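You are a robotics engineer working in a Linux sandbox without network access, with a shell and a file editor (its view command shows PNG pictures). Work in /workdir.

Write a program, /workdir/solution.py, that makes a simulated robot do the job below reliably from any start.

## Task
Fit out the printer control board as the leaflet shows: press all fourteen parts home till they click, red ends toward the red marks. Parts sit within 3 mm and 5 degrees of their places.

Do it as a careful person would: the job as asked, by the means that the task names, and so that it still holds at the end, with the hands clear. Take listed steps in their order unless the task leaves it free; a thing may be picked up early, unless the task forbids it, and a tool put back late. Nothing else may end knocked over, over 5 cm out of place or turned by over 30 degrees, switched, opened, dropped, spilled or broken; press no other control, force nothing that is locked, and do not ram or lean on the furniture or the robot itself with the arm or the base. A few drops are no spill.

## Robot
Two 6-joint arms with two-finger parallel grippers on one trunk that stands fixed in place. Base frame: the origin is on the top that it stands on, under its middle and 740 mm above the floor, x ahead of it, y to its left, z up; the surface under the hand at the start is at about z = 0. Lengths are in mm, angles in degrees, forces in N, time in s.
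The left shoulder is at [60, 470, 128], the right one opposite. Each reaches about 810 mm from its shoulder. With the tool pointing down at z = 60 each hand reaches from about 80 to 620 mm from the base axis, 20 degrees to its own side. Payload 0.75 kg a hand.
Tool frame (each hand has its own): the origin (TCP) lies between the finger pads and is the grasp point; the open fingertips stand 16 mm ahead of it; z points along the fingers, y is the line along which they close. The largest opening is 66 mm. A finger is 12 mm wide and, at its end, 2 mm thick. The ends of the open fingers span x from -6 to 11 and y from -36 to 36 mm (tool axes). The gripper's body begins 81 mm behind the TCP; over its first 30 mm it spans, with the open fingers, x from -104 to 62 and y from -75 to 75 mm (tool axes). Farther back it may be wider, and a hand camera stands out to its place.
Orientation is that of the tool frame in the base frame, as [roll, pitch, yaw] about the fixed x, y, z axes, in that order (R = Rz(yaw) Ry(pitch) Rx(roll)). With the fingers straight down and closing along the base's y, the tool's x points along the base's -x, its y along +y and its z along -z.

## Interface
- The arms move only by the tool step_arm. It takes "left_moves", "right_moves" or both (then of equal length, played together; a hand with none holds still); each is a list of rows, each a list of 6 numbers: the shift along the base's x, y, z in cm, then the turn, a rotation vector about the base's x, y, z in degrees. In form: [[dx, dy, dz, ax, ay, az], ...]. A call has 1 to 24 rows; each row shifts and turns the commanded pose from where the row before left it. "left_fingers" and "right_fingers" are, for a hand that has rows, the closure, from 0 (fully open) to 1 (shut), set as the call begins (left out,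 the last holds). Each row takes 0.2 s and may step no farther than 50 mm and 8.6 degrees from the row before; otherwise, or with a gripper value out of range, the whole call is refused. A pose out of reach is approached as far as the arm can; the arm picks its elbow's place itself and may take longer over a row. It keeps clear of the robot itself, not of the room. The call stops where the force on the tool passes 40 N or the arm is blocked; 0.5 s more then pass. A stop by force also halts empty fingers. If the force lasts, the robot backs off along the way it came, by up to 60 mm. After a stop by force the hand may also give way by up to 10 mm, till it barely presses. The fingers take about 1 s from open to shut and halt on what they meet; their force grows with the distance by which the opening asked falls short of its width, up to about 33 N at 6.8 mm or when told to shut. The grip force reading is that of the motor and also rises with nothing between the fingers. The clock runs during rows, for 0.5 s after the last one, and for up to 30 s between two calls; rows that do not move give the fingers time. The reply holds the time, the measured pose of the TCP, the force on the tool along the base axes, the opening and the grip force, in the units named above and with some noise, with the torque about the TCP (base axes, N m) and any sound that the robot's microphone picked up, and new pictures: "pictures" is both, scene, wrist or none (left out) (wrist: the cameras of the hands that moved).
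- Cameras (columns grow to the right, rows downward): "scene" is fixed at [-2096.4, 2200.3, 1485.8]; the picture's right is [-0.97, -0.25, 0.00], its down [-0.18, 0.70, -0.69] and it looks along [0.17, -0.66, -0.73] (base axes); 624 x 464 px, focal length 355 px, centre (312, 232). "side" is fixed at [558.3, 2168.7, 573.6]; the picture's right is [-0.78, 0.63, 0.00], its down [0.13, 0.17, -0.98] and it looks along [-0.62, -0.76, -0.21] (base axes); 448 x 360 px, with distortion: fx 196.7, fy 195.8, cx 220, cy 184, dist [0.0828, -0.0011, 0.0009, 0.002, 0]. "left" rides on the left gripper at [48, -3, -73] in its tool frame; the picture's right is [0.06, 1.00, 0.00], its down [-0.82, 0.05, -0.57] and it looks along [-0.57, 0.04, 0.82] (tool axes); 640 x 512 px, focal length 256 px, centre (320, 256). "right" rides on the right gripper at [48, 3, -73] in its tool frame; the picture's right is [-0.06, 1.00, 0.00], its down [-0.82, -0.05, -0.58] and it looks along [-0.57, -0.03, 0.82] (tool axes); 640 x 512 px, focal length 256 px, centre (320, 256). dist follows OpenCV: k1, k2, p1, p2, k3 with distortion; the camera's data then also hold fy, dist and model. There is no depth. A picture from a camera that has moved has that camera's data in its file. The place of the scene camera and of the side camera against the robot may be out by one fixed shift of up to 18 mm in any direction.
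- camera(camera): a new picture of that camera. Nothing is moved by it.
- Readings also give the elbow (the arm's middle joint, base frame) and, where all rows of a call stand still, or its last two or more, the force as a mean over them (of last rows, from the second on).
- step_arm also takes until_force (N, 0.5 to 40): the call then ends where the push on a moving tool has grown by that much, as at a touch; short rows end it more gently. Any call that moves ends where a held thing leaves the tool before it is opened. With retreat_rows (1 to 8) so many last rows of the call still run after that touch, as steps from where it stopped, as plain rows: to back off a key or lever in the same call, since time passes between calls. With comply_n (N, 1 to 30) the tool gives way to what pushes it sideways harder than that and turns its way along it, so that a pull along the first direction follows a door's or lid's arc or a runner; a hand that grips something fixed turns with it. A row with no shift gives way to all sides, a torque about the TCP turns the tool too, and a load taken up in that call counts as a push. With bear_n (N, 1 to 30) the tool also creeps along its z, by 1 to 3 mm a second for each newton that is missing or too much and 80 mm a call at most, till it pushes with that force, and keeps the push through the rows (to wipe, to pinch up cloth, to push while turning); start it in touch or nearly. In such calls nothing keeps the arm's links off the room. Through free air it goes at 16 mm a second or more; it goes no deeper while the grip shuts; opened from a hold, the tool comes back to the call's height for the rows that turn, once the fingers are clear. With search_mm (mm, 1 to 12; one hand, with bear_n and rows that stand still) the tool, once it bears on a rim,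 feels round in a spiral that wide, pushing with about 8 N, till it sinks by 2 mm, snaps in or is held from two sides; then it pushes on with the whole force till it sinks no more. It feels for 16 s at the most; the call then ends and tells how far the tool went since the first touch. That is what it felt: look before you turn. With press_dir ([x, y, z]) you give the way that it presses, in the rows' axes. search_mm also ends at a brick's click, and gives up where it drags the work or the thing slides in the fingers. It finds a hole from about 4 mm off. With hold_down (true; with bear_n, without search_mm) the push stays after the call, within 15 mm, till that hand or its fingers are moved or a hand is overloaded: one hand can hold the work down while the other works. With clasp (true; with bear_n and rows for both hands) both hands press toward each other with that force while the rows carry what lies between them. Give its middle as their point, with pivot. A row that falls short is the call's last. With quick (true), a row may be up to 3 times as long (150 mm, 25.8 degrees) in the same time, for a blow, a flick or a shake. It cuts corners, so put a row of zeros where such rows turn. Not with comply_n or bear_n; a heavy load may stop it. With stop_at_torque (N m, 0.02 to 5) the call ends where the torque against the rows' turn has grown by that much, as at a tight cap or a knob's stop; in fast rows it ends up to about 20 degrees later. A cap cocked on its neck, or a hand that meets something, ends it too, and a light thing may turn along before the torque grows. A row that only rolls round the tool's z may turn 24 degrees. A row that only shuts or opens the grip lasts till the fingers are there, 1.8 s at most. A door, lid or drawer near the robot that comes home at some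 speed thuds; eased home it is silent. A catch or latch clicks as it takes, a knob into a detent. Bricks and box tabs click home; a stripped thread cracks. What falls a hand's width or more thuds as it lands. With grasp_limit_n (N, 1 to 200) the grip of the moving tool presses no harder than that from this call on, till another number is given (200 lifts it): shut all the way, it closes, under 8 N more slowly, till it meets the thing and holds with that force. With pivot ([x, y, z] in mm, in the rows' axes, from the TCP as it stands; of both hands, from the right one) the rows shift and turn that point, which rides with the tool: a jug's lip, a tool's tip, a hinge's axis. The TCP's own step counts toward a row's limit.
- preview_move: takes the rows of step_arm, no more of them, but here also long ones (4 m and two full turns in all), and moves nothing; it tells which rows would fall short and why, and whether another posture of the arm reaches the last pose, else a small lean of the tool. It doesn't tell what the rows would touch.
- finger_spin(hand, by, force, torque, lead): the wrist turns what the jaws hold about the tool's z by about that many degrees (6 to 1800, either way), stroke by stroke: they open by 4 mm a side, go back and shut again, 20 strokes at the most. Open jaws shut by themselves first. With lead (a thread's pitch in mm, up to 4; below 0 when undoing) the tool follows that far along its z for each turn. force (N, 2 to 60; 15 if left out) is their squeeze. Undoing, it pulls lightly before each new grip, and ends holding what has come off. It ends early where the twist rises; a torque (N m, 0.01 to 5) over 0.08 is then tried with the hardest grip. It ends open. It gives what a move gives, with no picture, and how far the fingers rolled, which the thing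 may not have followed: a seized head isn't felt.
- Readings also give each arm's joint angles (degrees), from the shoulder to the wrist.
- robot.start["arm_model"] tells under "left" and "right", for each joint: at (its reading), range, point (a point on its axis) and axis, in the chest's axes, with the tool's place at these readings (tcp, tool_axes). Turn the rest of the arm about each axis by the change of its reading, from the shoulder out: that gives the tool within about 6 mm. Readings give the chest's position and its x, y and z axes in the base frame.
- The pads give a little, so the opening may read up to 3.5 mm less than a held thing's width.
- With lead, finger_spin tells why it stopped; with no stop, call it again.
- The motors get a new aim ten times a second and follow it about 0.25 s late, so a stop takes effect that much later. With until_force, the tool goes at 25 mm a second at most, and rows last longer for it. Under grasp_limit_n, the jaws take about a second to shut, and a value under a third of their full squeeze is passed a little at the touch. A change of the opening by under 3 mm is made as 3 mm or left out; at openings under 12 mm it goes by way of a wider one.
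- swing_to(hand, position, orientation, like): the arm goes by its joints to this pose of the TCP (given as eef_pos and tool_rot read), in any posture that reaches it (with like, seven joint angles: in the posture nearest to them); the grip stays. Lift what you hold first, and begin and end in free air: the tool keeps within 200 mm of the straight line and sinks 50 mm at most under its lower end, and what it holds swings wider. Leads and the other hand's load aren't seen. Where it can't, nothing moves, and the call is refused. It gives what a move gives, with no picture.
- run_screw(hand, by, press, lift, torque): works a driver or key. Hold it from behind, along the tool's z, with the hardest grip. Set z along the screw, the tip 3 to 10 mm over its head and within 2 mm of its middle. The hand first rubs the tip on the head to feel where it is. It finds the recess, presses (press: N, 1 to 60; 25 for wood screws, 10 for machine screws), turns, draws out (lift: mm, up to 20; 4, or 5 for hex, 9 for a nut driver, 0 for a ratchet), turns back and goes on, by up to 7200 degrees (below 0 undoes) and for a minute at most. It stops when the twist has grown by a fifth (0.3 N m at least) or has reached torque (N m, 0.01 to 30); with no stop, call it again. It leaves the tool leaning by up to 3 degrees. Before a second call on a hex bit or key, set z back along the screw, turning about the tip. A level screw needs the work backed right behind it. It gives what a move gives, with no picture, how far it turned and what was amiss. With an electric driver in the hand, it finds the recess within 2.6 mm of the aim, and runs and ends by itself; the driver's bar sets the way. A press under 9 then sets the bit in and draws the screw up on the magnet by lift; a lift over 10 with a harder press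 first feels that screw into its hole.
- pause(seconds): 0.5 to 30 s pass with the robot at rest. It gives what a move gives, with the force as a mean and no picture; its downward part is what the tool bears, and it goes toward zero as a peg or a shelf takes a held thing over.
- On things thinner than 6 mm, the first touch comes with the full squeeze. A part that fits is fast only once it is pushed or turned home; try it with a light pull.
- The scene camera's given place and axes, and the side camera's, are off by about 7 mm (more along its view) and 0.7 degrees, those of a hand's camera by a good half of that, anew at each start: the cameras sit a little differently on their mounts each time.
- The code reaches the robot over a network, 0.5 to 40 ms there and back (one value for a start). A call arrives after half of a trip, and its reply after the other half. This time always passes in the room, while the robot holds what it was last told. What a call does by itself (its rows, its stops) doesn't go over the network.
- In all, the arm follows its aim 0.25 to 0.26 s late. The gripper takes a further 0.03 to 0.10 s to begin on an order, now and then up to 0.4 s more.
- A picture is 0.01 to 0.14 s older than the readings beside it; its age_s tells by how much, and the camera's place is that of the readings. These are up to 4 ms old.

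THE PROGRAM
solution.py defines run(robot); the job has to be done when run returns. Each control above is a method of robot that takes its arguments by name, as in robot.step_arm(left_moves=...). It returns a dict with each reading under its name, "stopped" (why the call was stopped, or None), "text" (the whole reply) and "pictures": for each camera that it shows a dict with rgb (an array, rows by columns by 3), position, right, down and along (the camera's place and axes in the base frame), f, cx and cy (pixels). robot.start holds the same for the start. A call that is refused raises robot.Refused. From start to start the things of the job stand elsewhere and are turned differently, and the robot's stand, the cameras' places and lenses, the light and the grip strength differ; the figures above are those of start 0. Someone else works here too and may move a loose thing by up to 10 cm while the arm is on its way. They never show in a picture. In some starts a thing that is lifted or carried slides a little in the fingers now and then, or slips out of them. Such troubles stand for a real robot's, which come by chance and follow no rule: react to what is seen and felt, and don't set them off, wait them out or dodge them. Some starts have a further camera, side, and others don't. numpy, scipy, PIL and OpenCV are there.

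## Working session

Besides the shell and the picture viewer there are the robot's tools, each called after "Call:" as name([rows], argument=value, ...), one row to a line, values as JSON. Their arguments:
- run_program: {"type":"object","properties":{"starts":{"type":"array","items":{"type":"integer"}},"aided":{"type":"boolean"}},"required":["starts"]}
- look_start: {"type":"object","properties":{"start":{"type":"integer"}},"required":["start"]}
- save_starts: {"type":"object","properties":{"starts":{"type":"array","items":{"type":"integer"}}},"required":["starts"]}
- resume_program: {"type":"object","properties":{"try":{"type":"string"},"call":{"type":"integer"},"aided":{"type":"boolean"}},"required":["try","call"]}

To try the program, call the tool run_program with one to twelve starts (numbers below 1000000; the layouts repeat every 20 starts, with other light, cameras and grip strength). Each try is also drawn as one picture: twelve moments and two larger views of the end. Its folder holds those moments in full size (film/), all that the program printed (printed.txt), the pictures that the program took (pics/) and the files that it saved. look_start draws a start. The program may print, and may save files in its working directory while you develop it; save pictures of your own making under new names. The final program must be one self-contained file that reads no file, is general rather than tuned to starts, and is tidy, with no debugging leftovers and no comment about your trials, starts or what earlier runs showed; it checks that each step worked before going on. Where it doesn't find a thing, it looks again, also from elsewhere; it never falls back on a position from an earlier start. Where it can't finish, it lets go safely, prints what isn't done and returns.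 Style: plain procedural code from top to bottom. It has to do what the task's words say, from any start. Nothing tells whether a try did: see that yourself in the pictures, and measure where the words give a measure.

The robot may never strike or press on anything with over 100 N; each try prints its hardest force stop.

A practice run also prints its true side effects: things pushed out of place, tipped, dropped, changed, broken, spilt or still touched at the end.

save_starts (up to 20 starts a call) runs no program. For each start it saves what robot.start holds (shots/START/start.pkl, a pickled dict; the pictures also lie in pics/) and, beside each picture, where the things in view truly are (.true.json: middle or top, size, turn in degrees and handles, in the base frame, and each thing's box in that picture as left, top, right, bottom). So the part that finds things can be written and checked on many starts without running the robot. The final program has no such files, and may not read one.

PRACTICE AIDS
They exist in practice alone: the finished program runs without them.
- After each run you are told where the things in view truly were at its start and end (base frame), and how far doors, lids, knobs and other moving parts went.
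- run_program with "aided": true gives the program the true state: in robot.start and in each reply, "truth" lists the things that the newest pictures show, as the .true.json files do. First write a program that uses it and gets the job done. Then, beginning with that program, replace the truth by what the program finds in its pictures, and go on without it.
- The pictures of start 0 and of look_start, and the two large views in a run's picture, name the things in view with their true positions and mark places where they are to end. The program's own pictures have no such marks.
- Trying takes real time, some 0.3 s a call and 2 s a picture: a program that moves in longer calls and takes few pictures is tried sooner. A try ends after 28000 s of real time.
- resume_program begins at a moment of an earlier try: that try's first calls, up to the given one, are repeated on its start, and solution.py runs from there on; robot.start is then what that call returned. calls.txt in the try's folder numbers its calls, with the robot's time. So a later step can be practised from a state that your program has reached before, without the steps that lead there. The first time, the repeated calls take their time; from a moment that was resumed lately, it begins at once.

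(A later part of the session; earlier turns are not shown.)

View /workdir/runs/002_start1/pics/000_right.png

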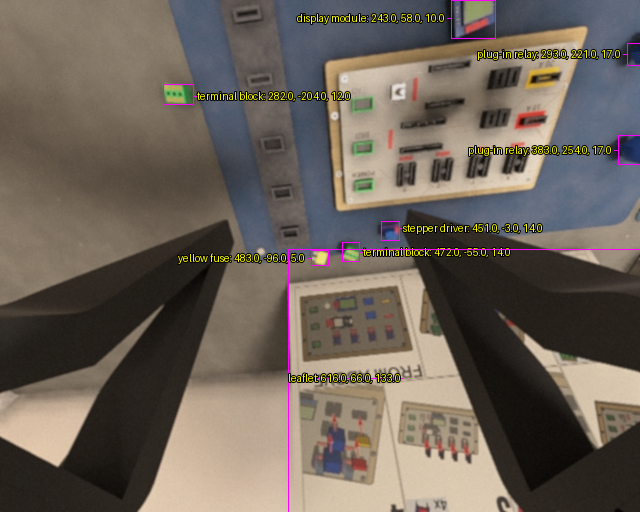

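View /workdir/runs/002_start1/pics/000_left.png

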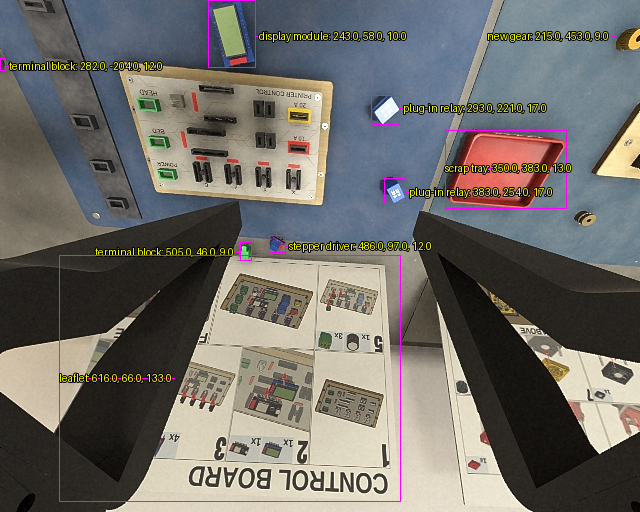

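```bash
cd /workdir; python3 -c "
import json
for s in range(20):
    d=json.load(open(f'shots/{s}/pics/000_left.true.json'))
    print('--',s)
    for t in d['things']:
        if t['name'] in ('leaflet','scrap tray'): 
            if t['name']=='leaflet' and abs(t['centre'][1])<300: print('  ',t['name'],t['centre'],t['yaw'])
            continue
        print('  ',t['name'],t['centre'],t['size'],t['yaw'],t['tilt'],t['foot_top_z'], {k:v for k,v in t.items() if k not in ('name','centre','size','yaw','tilt','foot_top_z','box')} or '')
"; python3 -m pip list 2>/dev/null; python3 -c "import numpy,scipy,cv2,PIL;print(numpy.__version__,scipy.__version__,cv2.__version__,PIL.__version__)"; which gcc g++ cc clang
```

```text
-- 0
   stepper driver [431.0, 158.0, 14.0] [16.0, 21.0, 23.0] -162.0 0 [2.0, 25.0] 
   stepper driver [467.0, -51.0, 14.0] [16.0, 21.0, 23.0] -103.0 0 [2.0, 25.0] 
   red fuse [323.0, -194.0, 4.0] [19.0, 5.0, 19.0] -13.0 99 [0.0, 9.0] 
   plug-in relay [410.0, 279.0, 17.0] [22.0, 16.0, 30.0] -4.0 0 [2.0, 32.0] 
   plug-in relay [443.0, 115.0, 10.0] [22.0, 16.0, 30.0] -60.0 90 [2.0, 18.0] 
   terminal block [428.0, -181.0, 14.0] [17.0, 14.0, 24.0] -18.0 0 [2.0, 26.0] 
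   processor module [260.0, -212.0, 8.0] [53.0, 26.0, 14.0] -70.0 3 [0.0, 16.0] 
   leaflet [602.0, 40.0, 133.0] -90.0
   worn gear [405.0, 538.0, 9.0] [17.0, 17.0, 14.0] -90.0 0 [2.0, 16.0] 
-- 1
   stepper driver [486.0, 97.0, 12.0] [16.0, 21.0, 23.0] 148.0 9 [0.0, 25.0] 
   stepper driver [451.0, -3.0, 14.0] [16.0, 21.0, 23.0] -177.0 0 [2.0, 25.0] 
   plug-in relay [383.0, 254.0, 17.0] [22.0, 16.0, 30.0] 38.0 0 [2.0, 32.0] 
   yellow fuse [483.0, -96.0, 5.0] [19.0, 5.0, 19.0] 157.0 90 [2.0, 7.0] 
   plug-in relay [293.0, 221.0, 17.0] [22.0, 16.0, 30.0] -44.0 0 [2.0, 32.0] 
   terminal block [505.0, 46.0, 9.0] [17.0, 14.0, 24.0] -163.0 90 [0.0, 17.0] 
   terminal block [472.0, -55.0, 14.0] [17.0, 14.0, 24.0] 60.0 0 [2.0, 26.0] 
   terminal block [282.0, -204.0, 12.0] [17.0, 14.0, 24.0] 80.0 0 [0.0, 24.0] 
   display module [243.0, 58.0, 10.0] [46.0, 32.0, 16.0] 13.0 0 [2.0, 18.0] 
   leaflet [616.0, 66.0, 133.0] -89.0
   new gear [215.0, 453.0, 9.0] [17.0, 17.0, 14.0] -90.0 0 [2.0, 16.0] 
-- 2
   stepper driver [406.0, 214.0, 14.0] [16.0, 21.0, 23.0] 176.0 0 [2.0, 25.0] 
   stepper driver [448.0, 201.0, 14.0] [16.0, 21.0, 23.0] 53.0 0 [2.0, 25.0] 
   stepper driver [360.0, 195.0, 14.0] [16.0, 21.0, 23.0] 15.0 0 [2.0, 25.0] 
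   stepper driver [247.0, 192.0, 14.0] [16.0, 21.0, 23.0] -36.0 0 [2.0, 25.0] 
   red fuse [207.0, -39.0, 5.0] [19.0, 5.0, 19.0] 118.0 90 [2.0, 7.0] 
   plug-in relay [313.0, 212.0, 17.0] [22.0, 16.0, 30.0] 33.0 0 [2.0, 32.0] 
   yellow fuse [398.0, -236.0, 3.0] [19.0, 5.0, 19.0] -3.0 90 [0.0, 5.0] 
   plug-in relay [237.0, 119.0, 17.0] [22.0, 16.0, 30.0] 5.0 0 [2.0, 32.0] 
   terminal block [215.0, 35.0, 14.0] [17.0, 14.0, 24.0] 18.0 0 [2.0, 26.0] 
   terminal block [200.0, -216.0, 12.0] [17.0, 14.0, 24.0] 64.0 0 [0.0, 24.0] 
   terminal block [442.0, 162.0, 14.0] [17.0, 14.0, 24.0] -125.0 0 [2.0, 26.0] 
   processor module [128.0, -89.0, 7.0] [53.0, 26.0, 14.0] -56.0 0 [0.0, 14.0] 
   display module [250.0, -231.0, 8.0] [46.0, 32.0, 16.0] -96.0 0 [0.0, 16.0] 
   menu knob [196.0, 75.0, 10.0] [18.0, 18.0, 16.0] 86.0 0 [2.0, 18.0] 
   leaflet [620.0, 73.0, 133.0] -89.0
-- 3
   stepper driver [254.0, 295.0, 14.0] [16.0, 21.0, 23.0] -138.0 0 [2.0, 25.0] 
   stepper driver [243.0, 187.0, 14.0] [16.0, 21.0, 23.0] -61.0 0 [2.0, 25.0] 
   stepper driver [292.0, 237.0, 14.0] [16.0, 21.0, 23.0] -138.0 0 [2.0, 25.0] 
   stepper driver [171.0, 54.0, 12.0] [16.0, 21.0, 23.0] -38.0 0 [0.0, 23.0] 
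   red fuse [477.0, 59.0, 5.0] [19.0, 5.0, 19.0] 131.0 90 [2.0, 7.0] 
   plug-in relay [188.0, 119.0, 17.0] [22.0, 16.0, 30.0] 89.0 0 [2.0, 32.0] 
   yellow fuse [350.0, -258.0, 3.0] [19.0, 5.0, 19.0] 116.0 90 [0.0, 5.0] 
   plug-in relay [169.0, 235.0, 15.0] [22.0, 16.0, 30.0] 13.0 0 [0.0, 30.0] 
   terminal block [174.0, -120.0, 12.0] [17.0, 14.0, 24.0] 135.0 0 [0.0, 24.0] 
   terminal block [452.0, -32.0, 14.0] [17.0, 14.0, 24.0] 103.0 0 [2.0, 26.0] 
   terminal block [492.0, -194.0, 12.0] [17.0, 14.0, 24.0] -155.0 0 [0.0, 24.0] 
   processor module [473.0, 231.0, 9.0] [53.0, 26.0, 14.0] -70.0 0 [2.0, 16.0] 
   display module [232.0, 43.0, 10.0] [46.0, 32.0, 16.0] -148.0 0 [2.0, 18.0] 
   menu knob [481.0, 136.0, 10.0] [18.0, 18.0, 16.0] 130.0 0 [2.0, 18.0] 
   leaflet [619.0, 48.0, 133.0] -90.0
-- 4
   stepper driver [175.0, 170.0, 12.0] [16.0, 21.0, 23.0] -155.0 0 [0.0, 23.0] 
   stepper driver [246.0, 374.0, 14.0] [16.0, 21.0, 23.0] -114.0 0 [2.0, 25.0] 
   stepper driver [396.0, 249.0, 14.0] [16.0, 21.0, 23.0] 38.0 0 [2.0, 25.0] 
   stepper driver [468.0, -34.0, 14.0] [16.0, 21.0, 23.0] -154.0 0 [2.0, 25.0] 
   red fuse [213.0, 64.0, 5.0] [19.0, 5.0, 19.0] -171.0 90 [2.0, 7.0] 
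   plug-in relay [318.0, 281.0, 17.0] [22.0, 16.0, 30.0] 170.0 0 [2.0, 32.0] 
   yellow fuse [412.0, -112.0, 8.0] [19.0, 5.0, 19.0] -139.0 90 [5.0, 10.0] 
   plug-in relay [407.0, 189.0, 17.0] [22.0, 16.0, 30.0] 113.0 0 [2.0, 32.0] 
   terminal block [166.0, -9.0, 12.0] [17.0, 14.0, 24.0] -13.0 0 [0.0, 24.0] 
   terminal block [175.0, -156.0, 12.0] [17.0, 14.0, 24.0] 166.0 0 [0.0, 24.0] 
   terminal block [293.0, -227.0, 12.0] [17.0, 14.0, 24.0] -141.0 0 [0.0, 24.0] 
   processor module [111.0, 8.0, 7.0] [53.0, 26.0, 14.0] -28.0 0 [0.0, 14.0] 
   display module [458.0, 127.0, 10.0] [46.0, 32.0, 16.0] -33.0 0 [2.0, 18.0] 
   menu knob [63.0, 130.0, 8.0] [18.0, 18.0, 16.0] 164.0 0 [0.0, 16.0] 
   leaflet [619.0, 48.0, 133.0] -90.0
-- 5
   stepper driver [450.0, -28.0, 14.0] [16.0, 21.0, 23.0] -115.0 0 [2.0, 25.0] 
   stepper driver [414.0, 185.0, 14.0] [16.0, 21.0, 23.0] -7.0 0 [2.0, 25.0] 
   red fuse [411.0, -287.0, 5.0] [19.0, 5.0, 19.0] 86.0 90 [2.0, 7.0] 
   terminal block [342.0, -183.0, 14.0] [17.0, 14.0, 24.0] 142.0 0 [2.0, 26.0] 
   terminal block [443.0, -163.0, 14.0] [17.0, 14.0, 24.0] -80.0 0 [2.0, 26.0] 
   processor module [277.0, -322.0, 7.0] [53.0, 26.0, 14.0] 48.0 0 [0.0, 14.0] 
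   display module [352.0, -308.0, 8.0] [46.0, 32.0, 16.0] 86.0 0 [0.0, 16.0] 
   worn gear [405.0, 438.0, 9.0] [17.0, 17.0, 14.0] -90.0 0 [2.0, 16.0] 
   cooling fan [380.0, 588.0, 7.0] [41.0, 41.0, 10.0] -90.0 0 [2.0, 12.0] 
-- 6
   stepper driver [225.0, 211.0, 14.0] [16.0, 21.0, 23.0] -4.0 0 [2.0, 25.0] 
   stepper driver [366.0, 128.0, 14.0] [16.0, 21.0, 23.0] -137.0 0 [2.0, 25.0] 
   stepper driver [212.0, 137.0, 14.0] [16.0, 21.0, 23.0] -112.0 0 [2.0, 25.0] 
   stepper driver [169.0, 205.0, 14.0] [16.0, 21.0, 23.0] 9.0 0 [2.0, 25.0] 
   red fuse [122.0, -135.0, 3.0] [19.0, 5.0, 19.0] 67.0 90 [0.0, 5.0] 
   plug-in relay [322.0, 126.0, 17.0] [22.0, 16.0, 30.0] -53.0 3 [2.0, 33.0] 
   yellow fuse [337.0, 176.0, 5.0] [19.0, 5.0, 19.0] 139.0 90 [2.0, 7.0] 
   plug-in relay [482.0, 248.0, 15.0] [22.0, 16.0, 30.0] -123.0 0 [0.0, 30.0] 
   terminal block [212.0, -173.0, 17.0] [17.0, 14.0, 24.0] -109.0 0 [5.0, 29.0] 
   terminal block [69.0, -130.0, 12.0] [17.0, 14.0, 24.0] 176.0 0 [0.0, 24.0] 
   terminal block [380.0, -2.0, 14.0] [17.0, 14.0, 24.0] -171.0 0 [2.0, 26.0] 
   processor module [87.0, 106.0, 7.0] [53.0, 26.0, 14.0] 23.0 0 [0.0, 14.0] 
   display module [140.0, 27.0, 10.0] [46.0, 32.0, 16.0] -144.0 0 [2.0, 18.0] 
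   menu knob [418.0, -117.0, 10.0] [18.0, 18.0, 16.0] 106.0 0 [2.0, 18.0] 
   leaflet [564.0, -40.0, 133.0] -90.0
-- 7
   stepper driver [330.0, 320.0, 14.0] [16.0, 21.0, 23.0] -46.0 0 [2.0, 25.0] 
   stepper driver [255.0, 205.0, 14.0] [16.0, 21.0, 23.0] -168.0 0 [2.0, 25.0] 
   stepper driver [472.0, 262.0, 14.0] [16.0, 21.0, 23.0] 5.0 0 [2.0, 25.0] 
   red fuse [266.0, -150.0, 4.0] [19.0, 5.0, 19.0] -108.0 88 [0.0, 8.0] 
   plug-in relay [437.0, 191.0, 17.0] [22.0, 16.0, 30.0] 36.0 0 [2.0, 32.0] 
   yellow fuse [356.0, -146.0, 4.0] [19.0, 5.0, 19.0] 53.0 94 [0.0, 8.0] 
   plug-in relay [343.0, 224.0, 17.0] [22.0, 16.0, 30.0] 79.0 3 [2.0, 33.0] 
   terminal block [468.0, 99.0, 14.0] [17.0, 14.0, 24.0] -142.0 0 [2.0, 26.0] 
   terminal block [403.0, 249.0, 14.0] [17.0, 14.0, 24.0] 111.0 0 [2.0, 26.0] 
   display module [468.0, 25.0, 10.0] [46.0, 32.0, 16.0] -65.0 0 [2.0, 18.0] 
   leaflet [616.0, 112.0, 133.0] -90.0
   new gear [215.0, 503.0, 9.0] [17.0, 17.0, 14.0] -90.0 0 [2.0, 16.0] 
   worn gear [405.0, 588.0, 9.0] [17.0, 17.0, 14.0] -90.0 0 [2.0, 16.0] 
-- 8
   stepper driver [516.0, 231.0, 12.0] [16.0, 21.0, 23.0] 51.0 0 [0.0, 23.0] 
   stepper driver [373.0, 190.0, 14.0] [16.0, 21.0, 23.0] -156.0 0 [2.0, 25.0] 
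   stepper driver [439.0, 28.0, 14.0] [16.0, 21.0, 23.0] -29.0 0 [2.0, 25.0] 
   stepper driver [248.0, 86.0, 14.0] [16.0, 21.0, 23.0] -154.0 0 [2.0, 25.0] 
   plug-in relay [339.0, 136.0, 10.0] [22.0, 16.0, 30.0] -180.0 90 [2.0, 18.0] 
   terminal block [311.0, -288.0, 12.0] [17.0, 14.0, 24.0] 29.0 0 [0.0, 24.0] 
   terminal block [463.0, -118.0, 14.0] [17.0, 14.0, 24.0] 54.0 0 [2.0, 26.0] 
   processor module [427.0, 233.0, 9.0] [53.0, 26.0, 14.0] -106.0 0 [2.0, 16.0] 
   display module [244.0, -62.0, 10.0] [46.0, 32.0, 16.0] -20.0 0 [2.0, 18.0] 
   leaflet [623.0, -19.0, 133.0] -90.0
   worn gear [405.0, 488.0, 9.0] [17.0, 17.0, 14.0] -90.0 0 [2.0, 16.0] 
-- 9
   stepper driver [183.0, 108.0, 12.0] [16.0, 21.0, 23.0] 6.0 9 [0.0, 25.0] 
   stepper driver [317.0, 234.0, 14.0] [16.0, 21.0, 23.0] 94.0 0 [2.0, 25.0] 
   stepper driver [145.0, -2.0, 12.0] [16.0, 21.0, 23.0] 131.0 0 [0.0, 23.0] 
   stepper driver [449.0, -90.0, 14.0] [16.0, 21.0, 23.0] 114.0 0 [2.0, 25.0] 
   red fuse [212.0, -186.0, 5.0] [19.0, 5.0, 19.0] -60.0 90 [2.0, 7.0] 
   plug-in relay [136.0, 190.0, 15.0] [22.0, 16.0, 30.0] 111.0 0 [0.0, 30.0] 
   yellow fuse [382.0, 208.0, 5.0] [19.0, 5.0, 19.0] 100.0 90 [2.0, 7.0] 
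   plug-in relay [259.0, 108.0, 17.0] [22.0, 16.0, 30.0] 122.0 0 [2.0, 32.0] 
   terminal block [477.0, 96.0, 14.0] [17.0, 14.0, 24.0] 138.0 0 [2.0, 26.0] 
   terminal block [350.0, -223.0, 7.0] [17.0, 14.0, 24.0] 177.0 90 [0.0, 14.0] 
   terminal block [382.0, -169.0, 9.0] [17.0, 14.0, 24.0] -12.0 90 [2.0, 16.0] 
   processor module [224.0, 227.0, 9.0] [53.0, 26.0, 14.0] -68.0 0 [2.0, 16.0] 
   display module [278.0, -253.0, 8.0] [46.0, 32.0, 16.0] 99.0 0 [0.0, 16.0] 
   menu knob [470.0, -9.0, 10.0] [18.0, 18.0, 16.0] -61.0 0 [2.0, 18.0] 
   leaflet [621.0, 56.0, 133.0] -90.0
-- 10
   stepper driver [296.0, 223.0, 14.0] [16.0, 21.0, 23.0] -79.0 0 [2.0, 25.0] 
   stepper driver [462.0, 175.0, 14.0] [16.0, 21.0, 23.0] -78.0 0 [2.0, 25.0] 
   stepper driver [417.0, 294.0, 14.0] [16.0, 21.0, 23.0] 90.0 0 [2.0, 25.0] 
   stepper driver [435.0, 22.0, 14.0] [16.0, 21.0, 23.0] 10.0 0 [2.0, 25.0] 
   plug-in relay [259.0, 284.0, 17.0] [22.0, 16.0, 30.0] 172.0 0 [2.0, 32.0] 
   yellow fuse [248.0, -202.0, 4.0] [19.0, 5.0, 19.0] -123.0 87 [0.0, 8.0] 
   plug-in relay [432.0, -24.0, 17.0] [22.0, 16.0, 30.0] -67.0 0 [2.0, 32.0] 
   terminal block [216.0, 66.0, 14.0] [17.0, 14.0, 24.0] -41.0 0 [2.0, 26.0] 
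   terminal block [235.0, 105.0, 14.0] [17.0, 14.0, 24.0] 53.0 0 [2.0, 26.0] 
   terminal block [397.0, -256.0, 12.0] [17.0, 14.0, 24.0] -25.0 0 [0.0, 24.0] 
   display module [378.0, 197.0, 10.0] [46.0, 32.0, 16.0] -179.0 0 [2.0, 18.0] 
   menu knob [219.0, -2.0, 10.0] [18.0, 18.0, 16.0] 72.0 0 [2.0, 18.0] 
   leaflet [605.0, 51.0, 133.0] -89.0
   new gear [215.0, 453.0, 9.0] [17.0, 17.0, 14.0] -90.0 0 [2.0, 16.0] 
-- 11
   stepper driver [435.0, -64.0, 14.0] [16.0, 21.0, 23.0] 142.0 0 [2.0, 25.0] 
   stepper driver [481.0, 173.0, 14.0] [16.0, 21.0, 23.0] -56.0 0 [2.0, 25.0] 
   red fuse [482.0, 121.0, 5.0] [19.0, 5.0, 19.0] -53.0 90 [2.0, 7.0] 
   plug-in relay [244.0, -12.0, 17.0] [22.0, 16.0, 30.0] -175.0 0 [2.0, 32.0] 
   terminal block [438.0, -238.0, 12.0] [17.0, 14.0, 24.0] -13.0 0 [0.0, 24.0] 
   terminal block [328.0, -81.0, 14.0] [17.0, 14.0, 24.0] 65.0 0 [2.0, 26.0] 
   terminal block [404.0, 215.0, 14.0] [17.0, 14.0, 24.0] 65.0 0 [2.0, 26.0] 
   processor module [335.0, 224.0, 9.0] [53.0, 26.0, 14.0] -16.0 0 [2.0, 16.0] 
   menu knob [464.0, 13.0, 10.0] [18.0, 18.0, 16.0] -37.0 0 [2.0, 18.0] 
   leaflet [619.0, 48.0, 133.0] -90.0
   new gear [215.0, 452.0, 9.0] [17.0, 17.0, 14.0] -90.0 0 [2.0, 16.0] 
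   worn gear [405.0, 538.0, 9.0] [17.0, 17.0, 14.0] -90.0 0 [2.0, 16.0] 
-- 12
   stepper driver [354.0, -75.0, 14.0] [16.0, 21.0, 23.0] 90.0 0 [2.0, 25.0] 
   stepper driver [301.0, 192.0, 14.0] [16.0, 21.0, 23.0] 7.0 0 [2.0, 25.0] 
   stepper driver [259.0, 297.0, 14.0] [16.0, 21.0, 23.0] 61.0 0 [2.0, 25.0] 
   stepper driver [461.0, 179.0, 14.0] [16.0, 21.0, 23.0] 117.0 0 [2.0, 25.0] 
   red fuse [306.0, -237.0, 3.0] [19.0, 5.0, 19.0] 96.0 90 [0.0, 5.0] 
   plug-in relay [256.0, -68.0, 17.0] [22.0, 16.0, 30.0] -156.0 0 [2.0, 32.0] 
   plug-in relay [378.0, 185.0, 17.0] [22.0, 16.0, 30.0] -96.0 0 [2.0, 32.0] 
   leaflet [605.0, 10.0, 133.0] -91.0
-- 13
   stepper driver [199.0, -80.0, 14.0] [16.0, 21.0, 23.0] 49.0 0 [2.0, 25.0] 
   stepper driver [433.0, -87.0, 14.0] [16.0, 21.0, 23.0] -128.0 0 [2.0, 25.0] 
   stepper driver [205.0, 22.0, 14.0] [16.0, 21.0, 23.0] -35.0 0 [2.0, 25.0] 
   stepper driver [459.0, 169.0, 14.0] [16.0, 21.0, 23.0] -19.0 0 [2.0, 25.0] 
   red fuse [231.0, -251.0, 5.0] [19.0, 5.0, 19.0] -35.0 90 [2.0, 7.0] 
   plug-in relay [337.0, -286.0, 13.0] [22.0, 16.0, 30.0] -146.0 90 [2.0, 24.0] 
   yellow fuse [483.0, -135.0, 5.0] [19.0, 5.0, 19.0] -152.0 90 [2.0, 7.0] 
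   plug-in relay [476.0, 80.0, 17.0] [22.0, 16.0, 30.0] 92.0 0 [2.0, 32.0] 
   terminal block [336.0, -419.0, 7.0] [17.0, 14.0, 24.0] 155.0 90 [0.0, 14.0] 
   processor module [449.0, -15.0, 9.0] [53.0, 26.0, 14.0] 25.0 0 [2.0, 16.0] 
   display module [374.0, -12.0, 10.0] [46.0, 32.0, 16.0] 172.0 0 [2.0, 18.0] 
   menu knob [250.0, 17.0, 10.0] [18.0, 18.0, 16.0] 25.0 0 [2.0, 18.0] 
   worn gear [405.0, 338.0, 9.0] [17.0, 17.0, 14.0] -90.0 0 [2.0, 16.0] 
   leaflet [620.0, -155.0, 133.0] -91.0
-- 14
   stepper driver [431.0, -134.0, 14.0] [16.0, 21.0, 23.0] 9.0 0 [2.0, 25.0] 
   stepper driver [330.0, 130.0, 14.0] [16.0, 21.0, 23.0] -68.0 0 [2.0, 25.0] 
   stepper driver [381.0, -177.0, 14.0] [16.0, 21.0, 23.0] 80.0 0 [2.0, 25.0] 
   stepper driver [168.0, -94.0, 12.0] [16.0, 21.0, 23.0] 112.0 0 [0.0, 23.0] 
   red fuse [134.0, 54.0, 3.0] [19.0, 5.0, 19.0] -113.0 90 [0.0, 5.0] 
   plug-in relay [227.0, -130.0, 17.0] [22.0, 16.0, 30.0] -6.0 0 [2.0, 32.0] 
   yellow fuse [469.0, -14.0, 5.0] [19.0, 5.0, 19.0] -132.0 90 [2.0, 7.0] 
   plug-in relay [405.0, 93.0, 17.0] [22.0, 16.0, 30.0] 142.0 0 [2.0, 32.0] 
   terminal block [413.0, -285.0, 14.0] [17.0, 14.0, 24.0] -38.0 0 [2.0, 26.0] 
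   terminal block [210.0, -92.0, 14.0] [17.0, 14.0, 24.0] -97.0 0 [2.0, 26.0] 
   terminal block [258.0, -219.0, 12.0] [17.0, 14.0, 24.0] 86.0 90 [5.0, 19.0] 
   processor module [100.0, -142.0, 7.0] [53.0, 26.0, 14.0] -104.0 0 [0.0, 14.0] 
   display module [330.0, 80.0, 10.0] [46.0, 32.0, 16.0] -8.0 1 [2.0, 18.0] 
   menu knob [247.0, 87.0, 10.0] [18.0, 18.0, 16.0] -149.0 0 [2.0, 18.0] 
   leaflet [622.0, 27.0, 133.0] -90.0
-- 15
   stepper driver [378.0, 158.0, 14.0] [16.0, 21.0, 23.0] -79.0 0 [2.0, 25.0] 
   stepper driver [322.0, 165.0, 14.0] [16.0, 21.0, 23.0] 67.0 0 [2.0, 25.0] 
   stepper driver [257.0, 135.0, 14.0] [16.0, 21.0, 23.0] -179.0 0 [2.0, 25.0] 
   plug-in relay [442.0, 252.0, 17.0] [22.0, 16.0, 30.0] -57.0 0 [2.0, 32.0] 
   plug-in relay [248.0, -62.0, 17.0] [22.0, 16.0, 30.0] -60.0 0 [2.0, 32.0] 
   processor module [442.0, -60.0, 9.0] [53.0, 26.0, 14.0] -173.0 1 [2.0, 16.0] 
   worn gear [405.0, 438.0, 9.0] [17.0, 17.0, 14.0] -90.0 0 [2.0, 16.0] 
   leaflet [619.0, -52.0, 133.0] -90.0
   cooling fan [380.0, 588.0, 7.0] [41.0, 41.0, 10.0] -90.0 0 [2.0, 12.0] 
-- 16
   stepper driver [504.0, 180.0, 12.0] [16.0, 21.0, 23.0] -40.0 0 [0.0, 23.0] 
   stepper driver [319.0, 79.0, 14.0] [16.0, 21.0, 23.0] -78.0 0 [2.0, 25.0] 
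   stepper driver [251.0, 25.0, 14.0] [16.0, 21.0, 23.0] 96.0 0 [2.0, 25.0] 
   plug-in relay [424.0, 182.0, 17.0] [22.0, 16.0, 30.0] 159.0 0 [2.0, 32.0] 
   yellow fuse [281.0, -180.0, 5.0] [19.0, 5.0, 19.0] -5.0 90 [2.0, 7.0] 
   plug-in relay [389.0, 94.0, 17.0] [22.0, 16.0, 30.0] 156.0 0 [2.0, 32.0] 
   terminal block [204.0, -159.0, 14.0] [17.0, 14.0, 24.0] -103.0 0 [2.0, 26.0] 
   display module [442.0, -161.0, 10.0] [46.0, 32.0, 16.0] 18.0 1 [2.0, 18.0] 
   menu knob [286.0, 136.0, 10.0] [18.0, 18.0, 16.0] 127.0 0 [2.0, 18.0] 
   new gear [215.0, 353.0, 9.0] [17.0, 17.0, 14.0] -90.0 0 [2.0, 16.0] 
   leaflet [611.0, -130.0, 133.0] -90.0
   worn gear [405.0, 438.0, 9.0] [17.0, 17.0, 14.0] -90.0 0 [2.0, 16.0] 
-- 17
   stepper driver [241.0, 70.0, 14.0] [16.0, 21.0, 23.0] 120.0 0 [2.0, 25.0] 
   stepper driver [312.0, 161.0, 14.0] [16.0, 21.0, 23.0] -97.0 0 [2.0, 25.0] 
   stepper driver [473.0, 72.0, 14.0] [16.0, 21.0, 23.0] -113.0 0 [2.0, 25.0] 
   stepper driver [453.0, -109.0, 14.0] [16.0, 21.0, 23.0] -72.0 0 [2.0, 25.0] 
   yellow fuse [449.0, -61.0, 5.0] [19.0, 5.0, 19.0] -148.0 90 [2.0, 7.0] 
   terminal block [389.0, -139.0, 9.0] [17.0, 14.0, 24.0] 42.0 90 [2.0, 16.0] 
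   terminal block [230.0, -119.0, 14.0] [17.0, 14.0, 24.0] -141.0 0 [2.0, 26.0] 
   terminal block [322.0, -253.0, 12.0] [17.0, 14.0, 24.0] -114.0 0 [0.0, 24.0] 
   menu knob [248.0, 144.0, 10.0] [18.0, 18.0, 16.0] -132.0 0 [2.0, 18.0] 
   leaflet [608.0, -3.0, 133.0] -91.0
   new gear [215.0, 403.0, 9.0] [17.0, 17.0, 14.0] -90.0 0 [2.0, 16.0] 
   worn gear [405.0, 488.0, 9.0] [17.0, 17.0, 14.0] -90.0 0 [2.0, 16.0] 
-- 18
   stepper driver [298.0, 221.0, 14.0] [16.0, 21.0, 23.0] 107.0 0 [2.0, 25.0] 
   stepper driver [381.0, 201.0, 14.0] [16.0, 21.0, 23.0] 66.0 0 [2.0, 25.0] 
   stepper driver [189.0, -119.0, 14.0] [16.0, 21.0, 23.0] 103.0 0 [2.0, 25.0] 
   stepper driver [383.0, 35.0, 14.0] [16.0, 21.0, 23.0] -6.0 0 [2.0, 25.0] 
   red fuse [128.0, -63.0, 3.0] [19.0, 5.0, 19.0] -93.0 90 [0.0, 5.0] 
   plug-in relay [185.0, -47.0, 17.0] [22.0, 16.0, 30.0] 26.0 0 [2.0, 32.0] 
   yellow fuse [422.0, -51.0, 5.0] [19.0, 5.0, 19.0] -159.0 90 [2.0, 7.0] 
   plug-in relay [403.0, 108.0, 17.0] [22.0, 16.0, 30.0] -32.0 0 [2.0, 32.0] 
   terminal block [104.0, -231.0, 7.0] [17.0, 14.0, 24.0] 86.0 90 [0.0, 14.0] 
   terminal block [162.0, 42.0, 14.0] [17.0, 14.0, 24.0] 8.0 0 [2.0, 26.0] 
   terminal block [105.0, -133.0, 7.0] [17.0, 14.0, 24.0] 89.0 90 [0.0, 14.0] 
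   processor module [59.0, -86.0, 7.0] [53.0, 26.0, 14.0] -97.0 0 [0.0, 14.0] 
   display module [190.0, -263.0, 8.0] [46.0, 32.0, 16.0] -32.0 0 [0.0, 16.0] 
   menu knob [140.0, 186.0, 10.0] [18.0, 18.0, 16.0] 97.0 0 [2.0, 18.0] 
   leaflet [569.0, -2.0, 133.0] -90.0
-- 19
   stepper driver [269.0, -2.0, 14.0] [16.0, 21.0, 23.0] 61.0 0 [2.0, 25.0] 
   stepper driver [428.0, -25.0, 14.0] [16.0, 21.0, 23.0] -89.0 0 [2.0, 25.0] 
   stepper driver [370.0, 76.0, 14.0] [16.0, 21.0, 23.0] -66.0 0 [2.0, 25.0] 
   red fuse [480.0, -231.0, 5.0] [19.0, 5.0, 19.0] 120.0 90 [2.0, 7.0] 
   plug-in relay [446.0, -188.0, 17.0] [22.0, 16.0, 30.0] 124.0 0 [2.0, 32.0] 
   plug-in relay [363.0, -11.0, 10.0] [22.0, 16.0, 30.0] 20.0 90 [2.0, 18.0] 
   terminal block [455.0, -278.0, 14.0] [17.0, 14.0, 24.0] 124.0 0 [2.0, 26.0] 
   terminal block [202.0, -91.0, 14.0] [17.0, 14.0, 24.0] 64.0 0 [2.0, 26.0] 
   terminal block [378.0, 13.0, 14.0] [17.0, 14.0, 24.0] 95.0 0 [2.0, 26.0] 
   processor module [541.0, 103.0, 7.0] [53.0, 26.0, 14.0] 112.0 0 [0.0, 14.0] 
   display module [318.0, 67.0, 10.0] [46.0, 32.0, 16.0] -96.0 0 [2.0, 18.0] 
   new gear [215.0, 253.0, 9.0] [17.0, 17.0, 14.0] -90.0 0 [2.0, 16.0] 
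   leaflet [615.0, -181.0, 133.0] -88.0
   worn gear [405.0, 338.0, 9.0] [17.0, 17.0, 14.0] -90.0 0 [2.0, 16.0] 
2.3.5 1.16.1 4.12.0 12.3.0which: no gcc in (/usr/local/sbin:/usr/local/bin:/usr/sbin:/usr/bin:/sbin:/bin)
which: no g++ in (/usr/local/sbin:/usr/local/bin:/usr/sbin:/usr/bin:/sbin:/bin)
which: no cc in (/usr/local/sbin:/usr/local/bin:/usr/sbin:/usr/bin:/sbin:/bin)
which: no clang in (/usr/local/sbin:/usr/local/bin:/usr/sbin:/usr/bin:/sbin:/bin)
```

```bash
mkdir -p /workdir/dev; cd /workdir; cat > dev/base.py <<'EOF'
import numpy as np, pickle, time
from scipy.spatial.transform import Rotation as Rot
LOG=[]
def pose(r,h):
    return np.array(r[h+'_eef_pos'],float), Rot.from_euler('xyz',r[h+'_tool_rot'],degrees=True).as_matrix()
def down(yaw=0,tilt=0):
    # yaw about base z; tilt about tool y
    return (Rot.from_euler('z',yaw,degrees=True)*Rot.from_euler('xyz',[180,0,180],degrees=True)*Rot.from_euler('y',tilt,degrees=True)).as_matrix()
class S: pass
def init(robot):
    S.r=robot.start; S.robot=robot
    S.cmd={h:pose(robot.start,h) for h in('left','right')}
def rows(h,p,R,step=40,astep=7):
    p0,R0=S.cmd[h]
    d=np.array(p,float)-p0; rv=Rot.from_matrix(R@R0.T).as_rotvec(degrees=True)
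    n=int(max(1,np.ceil(np.linalg.norm(d)/step),np.ceil(np.linalg.norm(rv)/astep)))
    return [list(d/n/10)+list(rv/n)]*n
def go(h,p,R,pic=True,tag='',settle=2,step=40,**kw):
    rs=rows(h,p,R,step)+[[0]*6]*settle
    while rs:
        a,rs=rs[:24],rs[24:]
        r=S.robot.step_arm(**{h+'_moves':a},pictures='wrist' if pic and not rs else 'none',**kw)
    S.cmd[h]=(np.array(p,float),R); S.r=r
    q,Q=pose(r,h)
    print(tag,h,'t',r['time'],'err',np.round(q-p,1),np.round(Rot.from_matrix(Q@R.T).as_rotvec(degrees=True),1),'F',r[h+'_ft_force'],r['stopped'],'J',r[h+'_joint angles'])
    r['tag']=tag; r['hand']=h; r['cmd']=(np.array(p,float),R)
    LOG.append(r)
    return r
def save():
    pickle.dump(LOG,open('log.pkl','wb'))
EOF
cat dev/base.py > solution.py; cat >> solution.py <<'EOF'
def run(robot):
    init(robot)
    print(robot.start.get('truth'))
    go('left',[300,330,250],down(0),tag='park')
    go('right',[380,40,220],down(0,-35),tag='leaflet')
    go('right',[440,140,200],down(0,-35),tag='leaflet2')
    go('right',[440,-60,200],down(0,-35),tag='leaflet3')
    go('right',[400,40,120],down(0,-35),tag='leaflet4')
    go('right',[360,30,150],down(0,0),tag='board')
    go('right',[330,30,120],down(0,25),tag='board2')
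    r=go('right',[330,-20,70],down(0,25),tag='board3')
    print(r['text'])
    go('right',[330,80,70],down(0,25),tag='board4')
    go('right',[330,-140,70],down(0,25),tag='rack')
    go('right',[200,-60,250],down(0,25),tag='near')
    save()
EOF
```

```text
(no output)
```

Call:
run_program(starts=[0], aided=true)

```text
start 0: the program ran to its end; ended at 19 s after 11 calls; force stops 0; side effects: none; picture: runs/003_start0/film.png
truly, at the start (base frame, mm): stepper driver middle [431.0, 158.0, 14.0], turned -162.0 degrees; stepper driver middle [467.0, -51.0, 14.0], turned -103.0 degrees; red fuse middle [323.0, -194.0, 4.0], turned -13.0 degrees; plug-in relay middle [410.0, 279.0, 17.0], turned -4.0 degrees; plug-in relay middle [443.0, 115.0, 10.0], turned -60.0 degrees; terminal block middle [428.0, -181.0, 14.0], turned -18.0 degrees; processor module middle [260.0, -212.0, 8.0], turned -70.0 degrees; scrap tray middle [350.0, 383.0, 13.0], turned -90.0 degrees; leaflet middle [602.0, 40.0, 133.0], turned -90.0 degrees; worn gear middle [405.0, 538.0, 9.0], turned -90.0 degrees; leaflet middle [619.0, 568.0, 133.0], turned -90.0 degrees
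truly, at the end (base frame, mm): stepper driver middle [238.0, 130.0, 14.0], turned -127.0 degrees; stepper driver middle [467.0, -51.0, 14.0], turned -103.0 degrees; stepper driver middle [242.0, 254.0, 14.0], turned 36.0 degrees; red fuse middle [323.0, -194.0, 4.0], turned -13.0 degrees; plug-in relay middle [410.0, 279.0, 17.0], turned -4.0 degrees; terminal block middle [238.0, -166.0, 11.0], turned -90.0 degrees; terminal block middle [428.0, -181.0, 14.0], turned -18.0 degrees; terminal block middle [42.0, -104.0, 12.0], turned 127.0 degrees; processor module middle [260.0, -212.0, 8.0], turned -70.0 degrees; display module middle [126.0, -37.0, 8.0], turned -43.0 degrees; scrap tray middle [350.0, 383.0, 13.0], turned -90.0 degrees; new gear middle [215.0, 452.0, 9.0], turned -90.0 degrees; worn gear middle [405.0, 538.0, 9.0], turned -90.0 degrees; leaflet middle [619.0, 568.0, 133.0], turned -90.0 degrees; cooling fan middle [380.0, 688.0, 7.0], turned -90.0 degrees; leaflet middle [602.0, 40.0, 133.0], turned -90.0 degrees
405.0, 538.0, 9.0], 'size': [17.0, 17.0, 14.0], 'yaw': -90.0, 'tilt': 0, 'foot_top_z': [2.0, 16.0]}, {'name': 'leaflet', 'centre': [619.0, 568.0, 133.0], 'size': [420.0, 193.0, 265.0], 'yaw': -90.0, 'tilt': 0, 'foot_top_z': [0.0, 265.0]}]
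park left t 1.6 err [ 2.  -2.5  0. ] [ 0.1  0.2 -0. ] F [8.6, -5.0, 5.3] None J [30.4, -14.6, 0.0, 101.5, 0.1, 93.4, 30.4]
leaflet right t 3.7 err [-2.5 -0.5  1.2] [-0.3  0.1  0.7] F [-0.3, -1.4, 1.1] None J [68.3, 52.9, 0.0, 12.8, -32.4, 98.2, 58.0]
leaflet2 right t 4.4 err [ -62.4 -100.4   21.2] [-0.3 -0.   0.7] F [0.2, -1.3, 0.5] None J [68.3, 52.8, 0.0, 13.0, -32.4, 98.1, 58.0]
leaflet3 right t 6.6 err [-60.1 -98.4  13.6] [-1.1  0.5  0.6] F [6.2, 11.4, 1.4] None J [56.6, 3.7, 0.0, 95.0, -31.8, 64.9, 65.2]
leaflet4 right t 8.3 err [ -61.8 -104.2   25.3] [-0.2 -0.1  0.6] F [-4.6, -10.1, 0.6] None J [68.0, 18.0, 0.0, 88.6, -36.3, 63.8, 81.1]
board right t 10.2 err [ -61.6 -102.7   25.5] [ 0.5 -0.6  0.2] F [-6.7, -11.0, -4.8] None J [59.1, 20.6, 0.0, 71.8, -0.2, 86.9, 58.9]
board2 right t 12.0 err [ -62.1 -102.5   26.7] [ 0.4 -0.9 -0.6] F [-7.3, -9.3, -2.6] None J [53.8, 27.7, 0.0, 69.3, 19.8, 96.8, 54.2]
board3 right t 13.3 err [ -63.8 -103.1   16. ] [-1.1  0.9 -0.6] F [8.5, 10.9, -0.9] None J [50.0, 24.3, 0.0, 87.5, 19.1, 86.4, 46.4]
time: 13.3
left_eef_pos: [300.8, 328.9, 249.5]
left_tool_rot: [179.9, -0.3, -180.0]
left_ft_force: [4.6, -3.2, 0.6]
left_mean force: [4.49, -3.6, 1.11]
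left_moment: [-0.07, -0.1, 0.03]
left_finger_gap: 66.0
left_finger_force: 0.0
left_joint angles: [30.3, -14.8, 0.0, 101.8, 0.1, 93.5, 30.3]
left_elbow: [43.1, 480.0, 432.8]
right_eef_pos: [266.2, -123.1, 86.0]
right_tool_rot: [-178.8, -25.9, 178.9]
right_ft_force: [8.5, 10.9, -0.9]
right_mean force: [7.73, 10.21, -1.63]
right_moment: [-0.14, 0.29, 0.06]
right_finger_gap: 66.0
right_finger_force: 0.1
right_joint angles: [50.0, 24.3, 0.0, 87.5, 19.1, 86.4, 46.4]
right_elbow: [173.9, -334.2, 377.1]
right joints allow a turn about the tool's z of: [120.0, -220.0]
chest position: [0.1, 0.3, 128.0]
chest axes: [[1.0, 0.0, 0.0], [0.0, 1.0, 0.0], [0.0, 0.0, 1.0]]
board4 right t 14.8 err [ -60.8 -102.4   27.7] [ 0.2 -0.6 -0.6] F [-8.0, -12.4, -2.4] None J [56.8, 39.3, 0.0, 58.9, 20.6, 95.0, 56.7]
rack right t 16.9 err [ -65.9 -101.3   21.4] [-0.4  0.9 -0.6] F [8.5, 7.1, -1.3] None J [38.2, 9.3, 0.0, 109.2, 15.7, 82.8, 33.9]
near right t 19.1 err [-58.3 -97.5  18.1] [-1.1 -0.1 -0.6] F [1.7, 0.8, -4.5] None J [62.2, -0.5, 0.0, 86.6, 22.5, 105.6, 67.0]
```

```bash
cd /workdir; ls runs/003_start0 runs/003_start0/pics; cat runs/003_start0/calls.txt | cut -c1-200 | head -5; python3 -c "
import pickle,cv2,numpy as np
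L=pickle.load(open('runs/003_start0/log.pkl','rb'))
ims={r['tag']:r['pictures'][r['hand']]['rgb'] for r in L}
cv2.imwrite('/tmp/a.png',cv2.resize(np.rot90(ims['leaflet'],2)[:,:,::-1],None,fx=2,fy=2,interpolation=cv2.INTER_CUBIC))
cv2.imwrite('/tmp/b.png',cv2.resize(np.rot90(ims['board4'],2)[:,:,::-1],None,fx=2,fy=2,interpolation=cv2.INTER_CUBIC))
"
```

```text
runs/003_start0:
calls.txt
film
film.png
log.pkl
pics
printed.txt
solution.py

runs/003_start0/pics:
000_left.json
000_left.png
000_right.json
000_right.png
000_scene.json
000_scene.png
000_side.json
000_side.png
001_left.json
001_left.png
002_right.json
002_right.png
003_right.json
003_right.png
004_right.json
004_right.png
006_right.json
006_right.png
007_right.json
007_right.png
008_right.json
008_right.png
010_right.json
010_right.png
011_right.json
011_right.png
012_right.json
012_right.png
013_right.json
013_right.png
1 1.6 s step_arm
2 3.7 s step_arm
3 4.4 s step_arm
4 6.6 s step_arm
5 8.3 s step_arm
```

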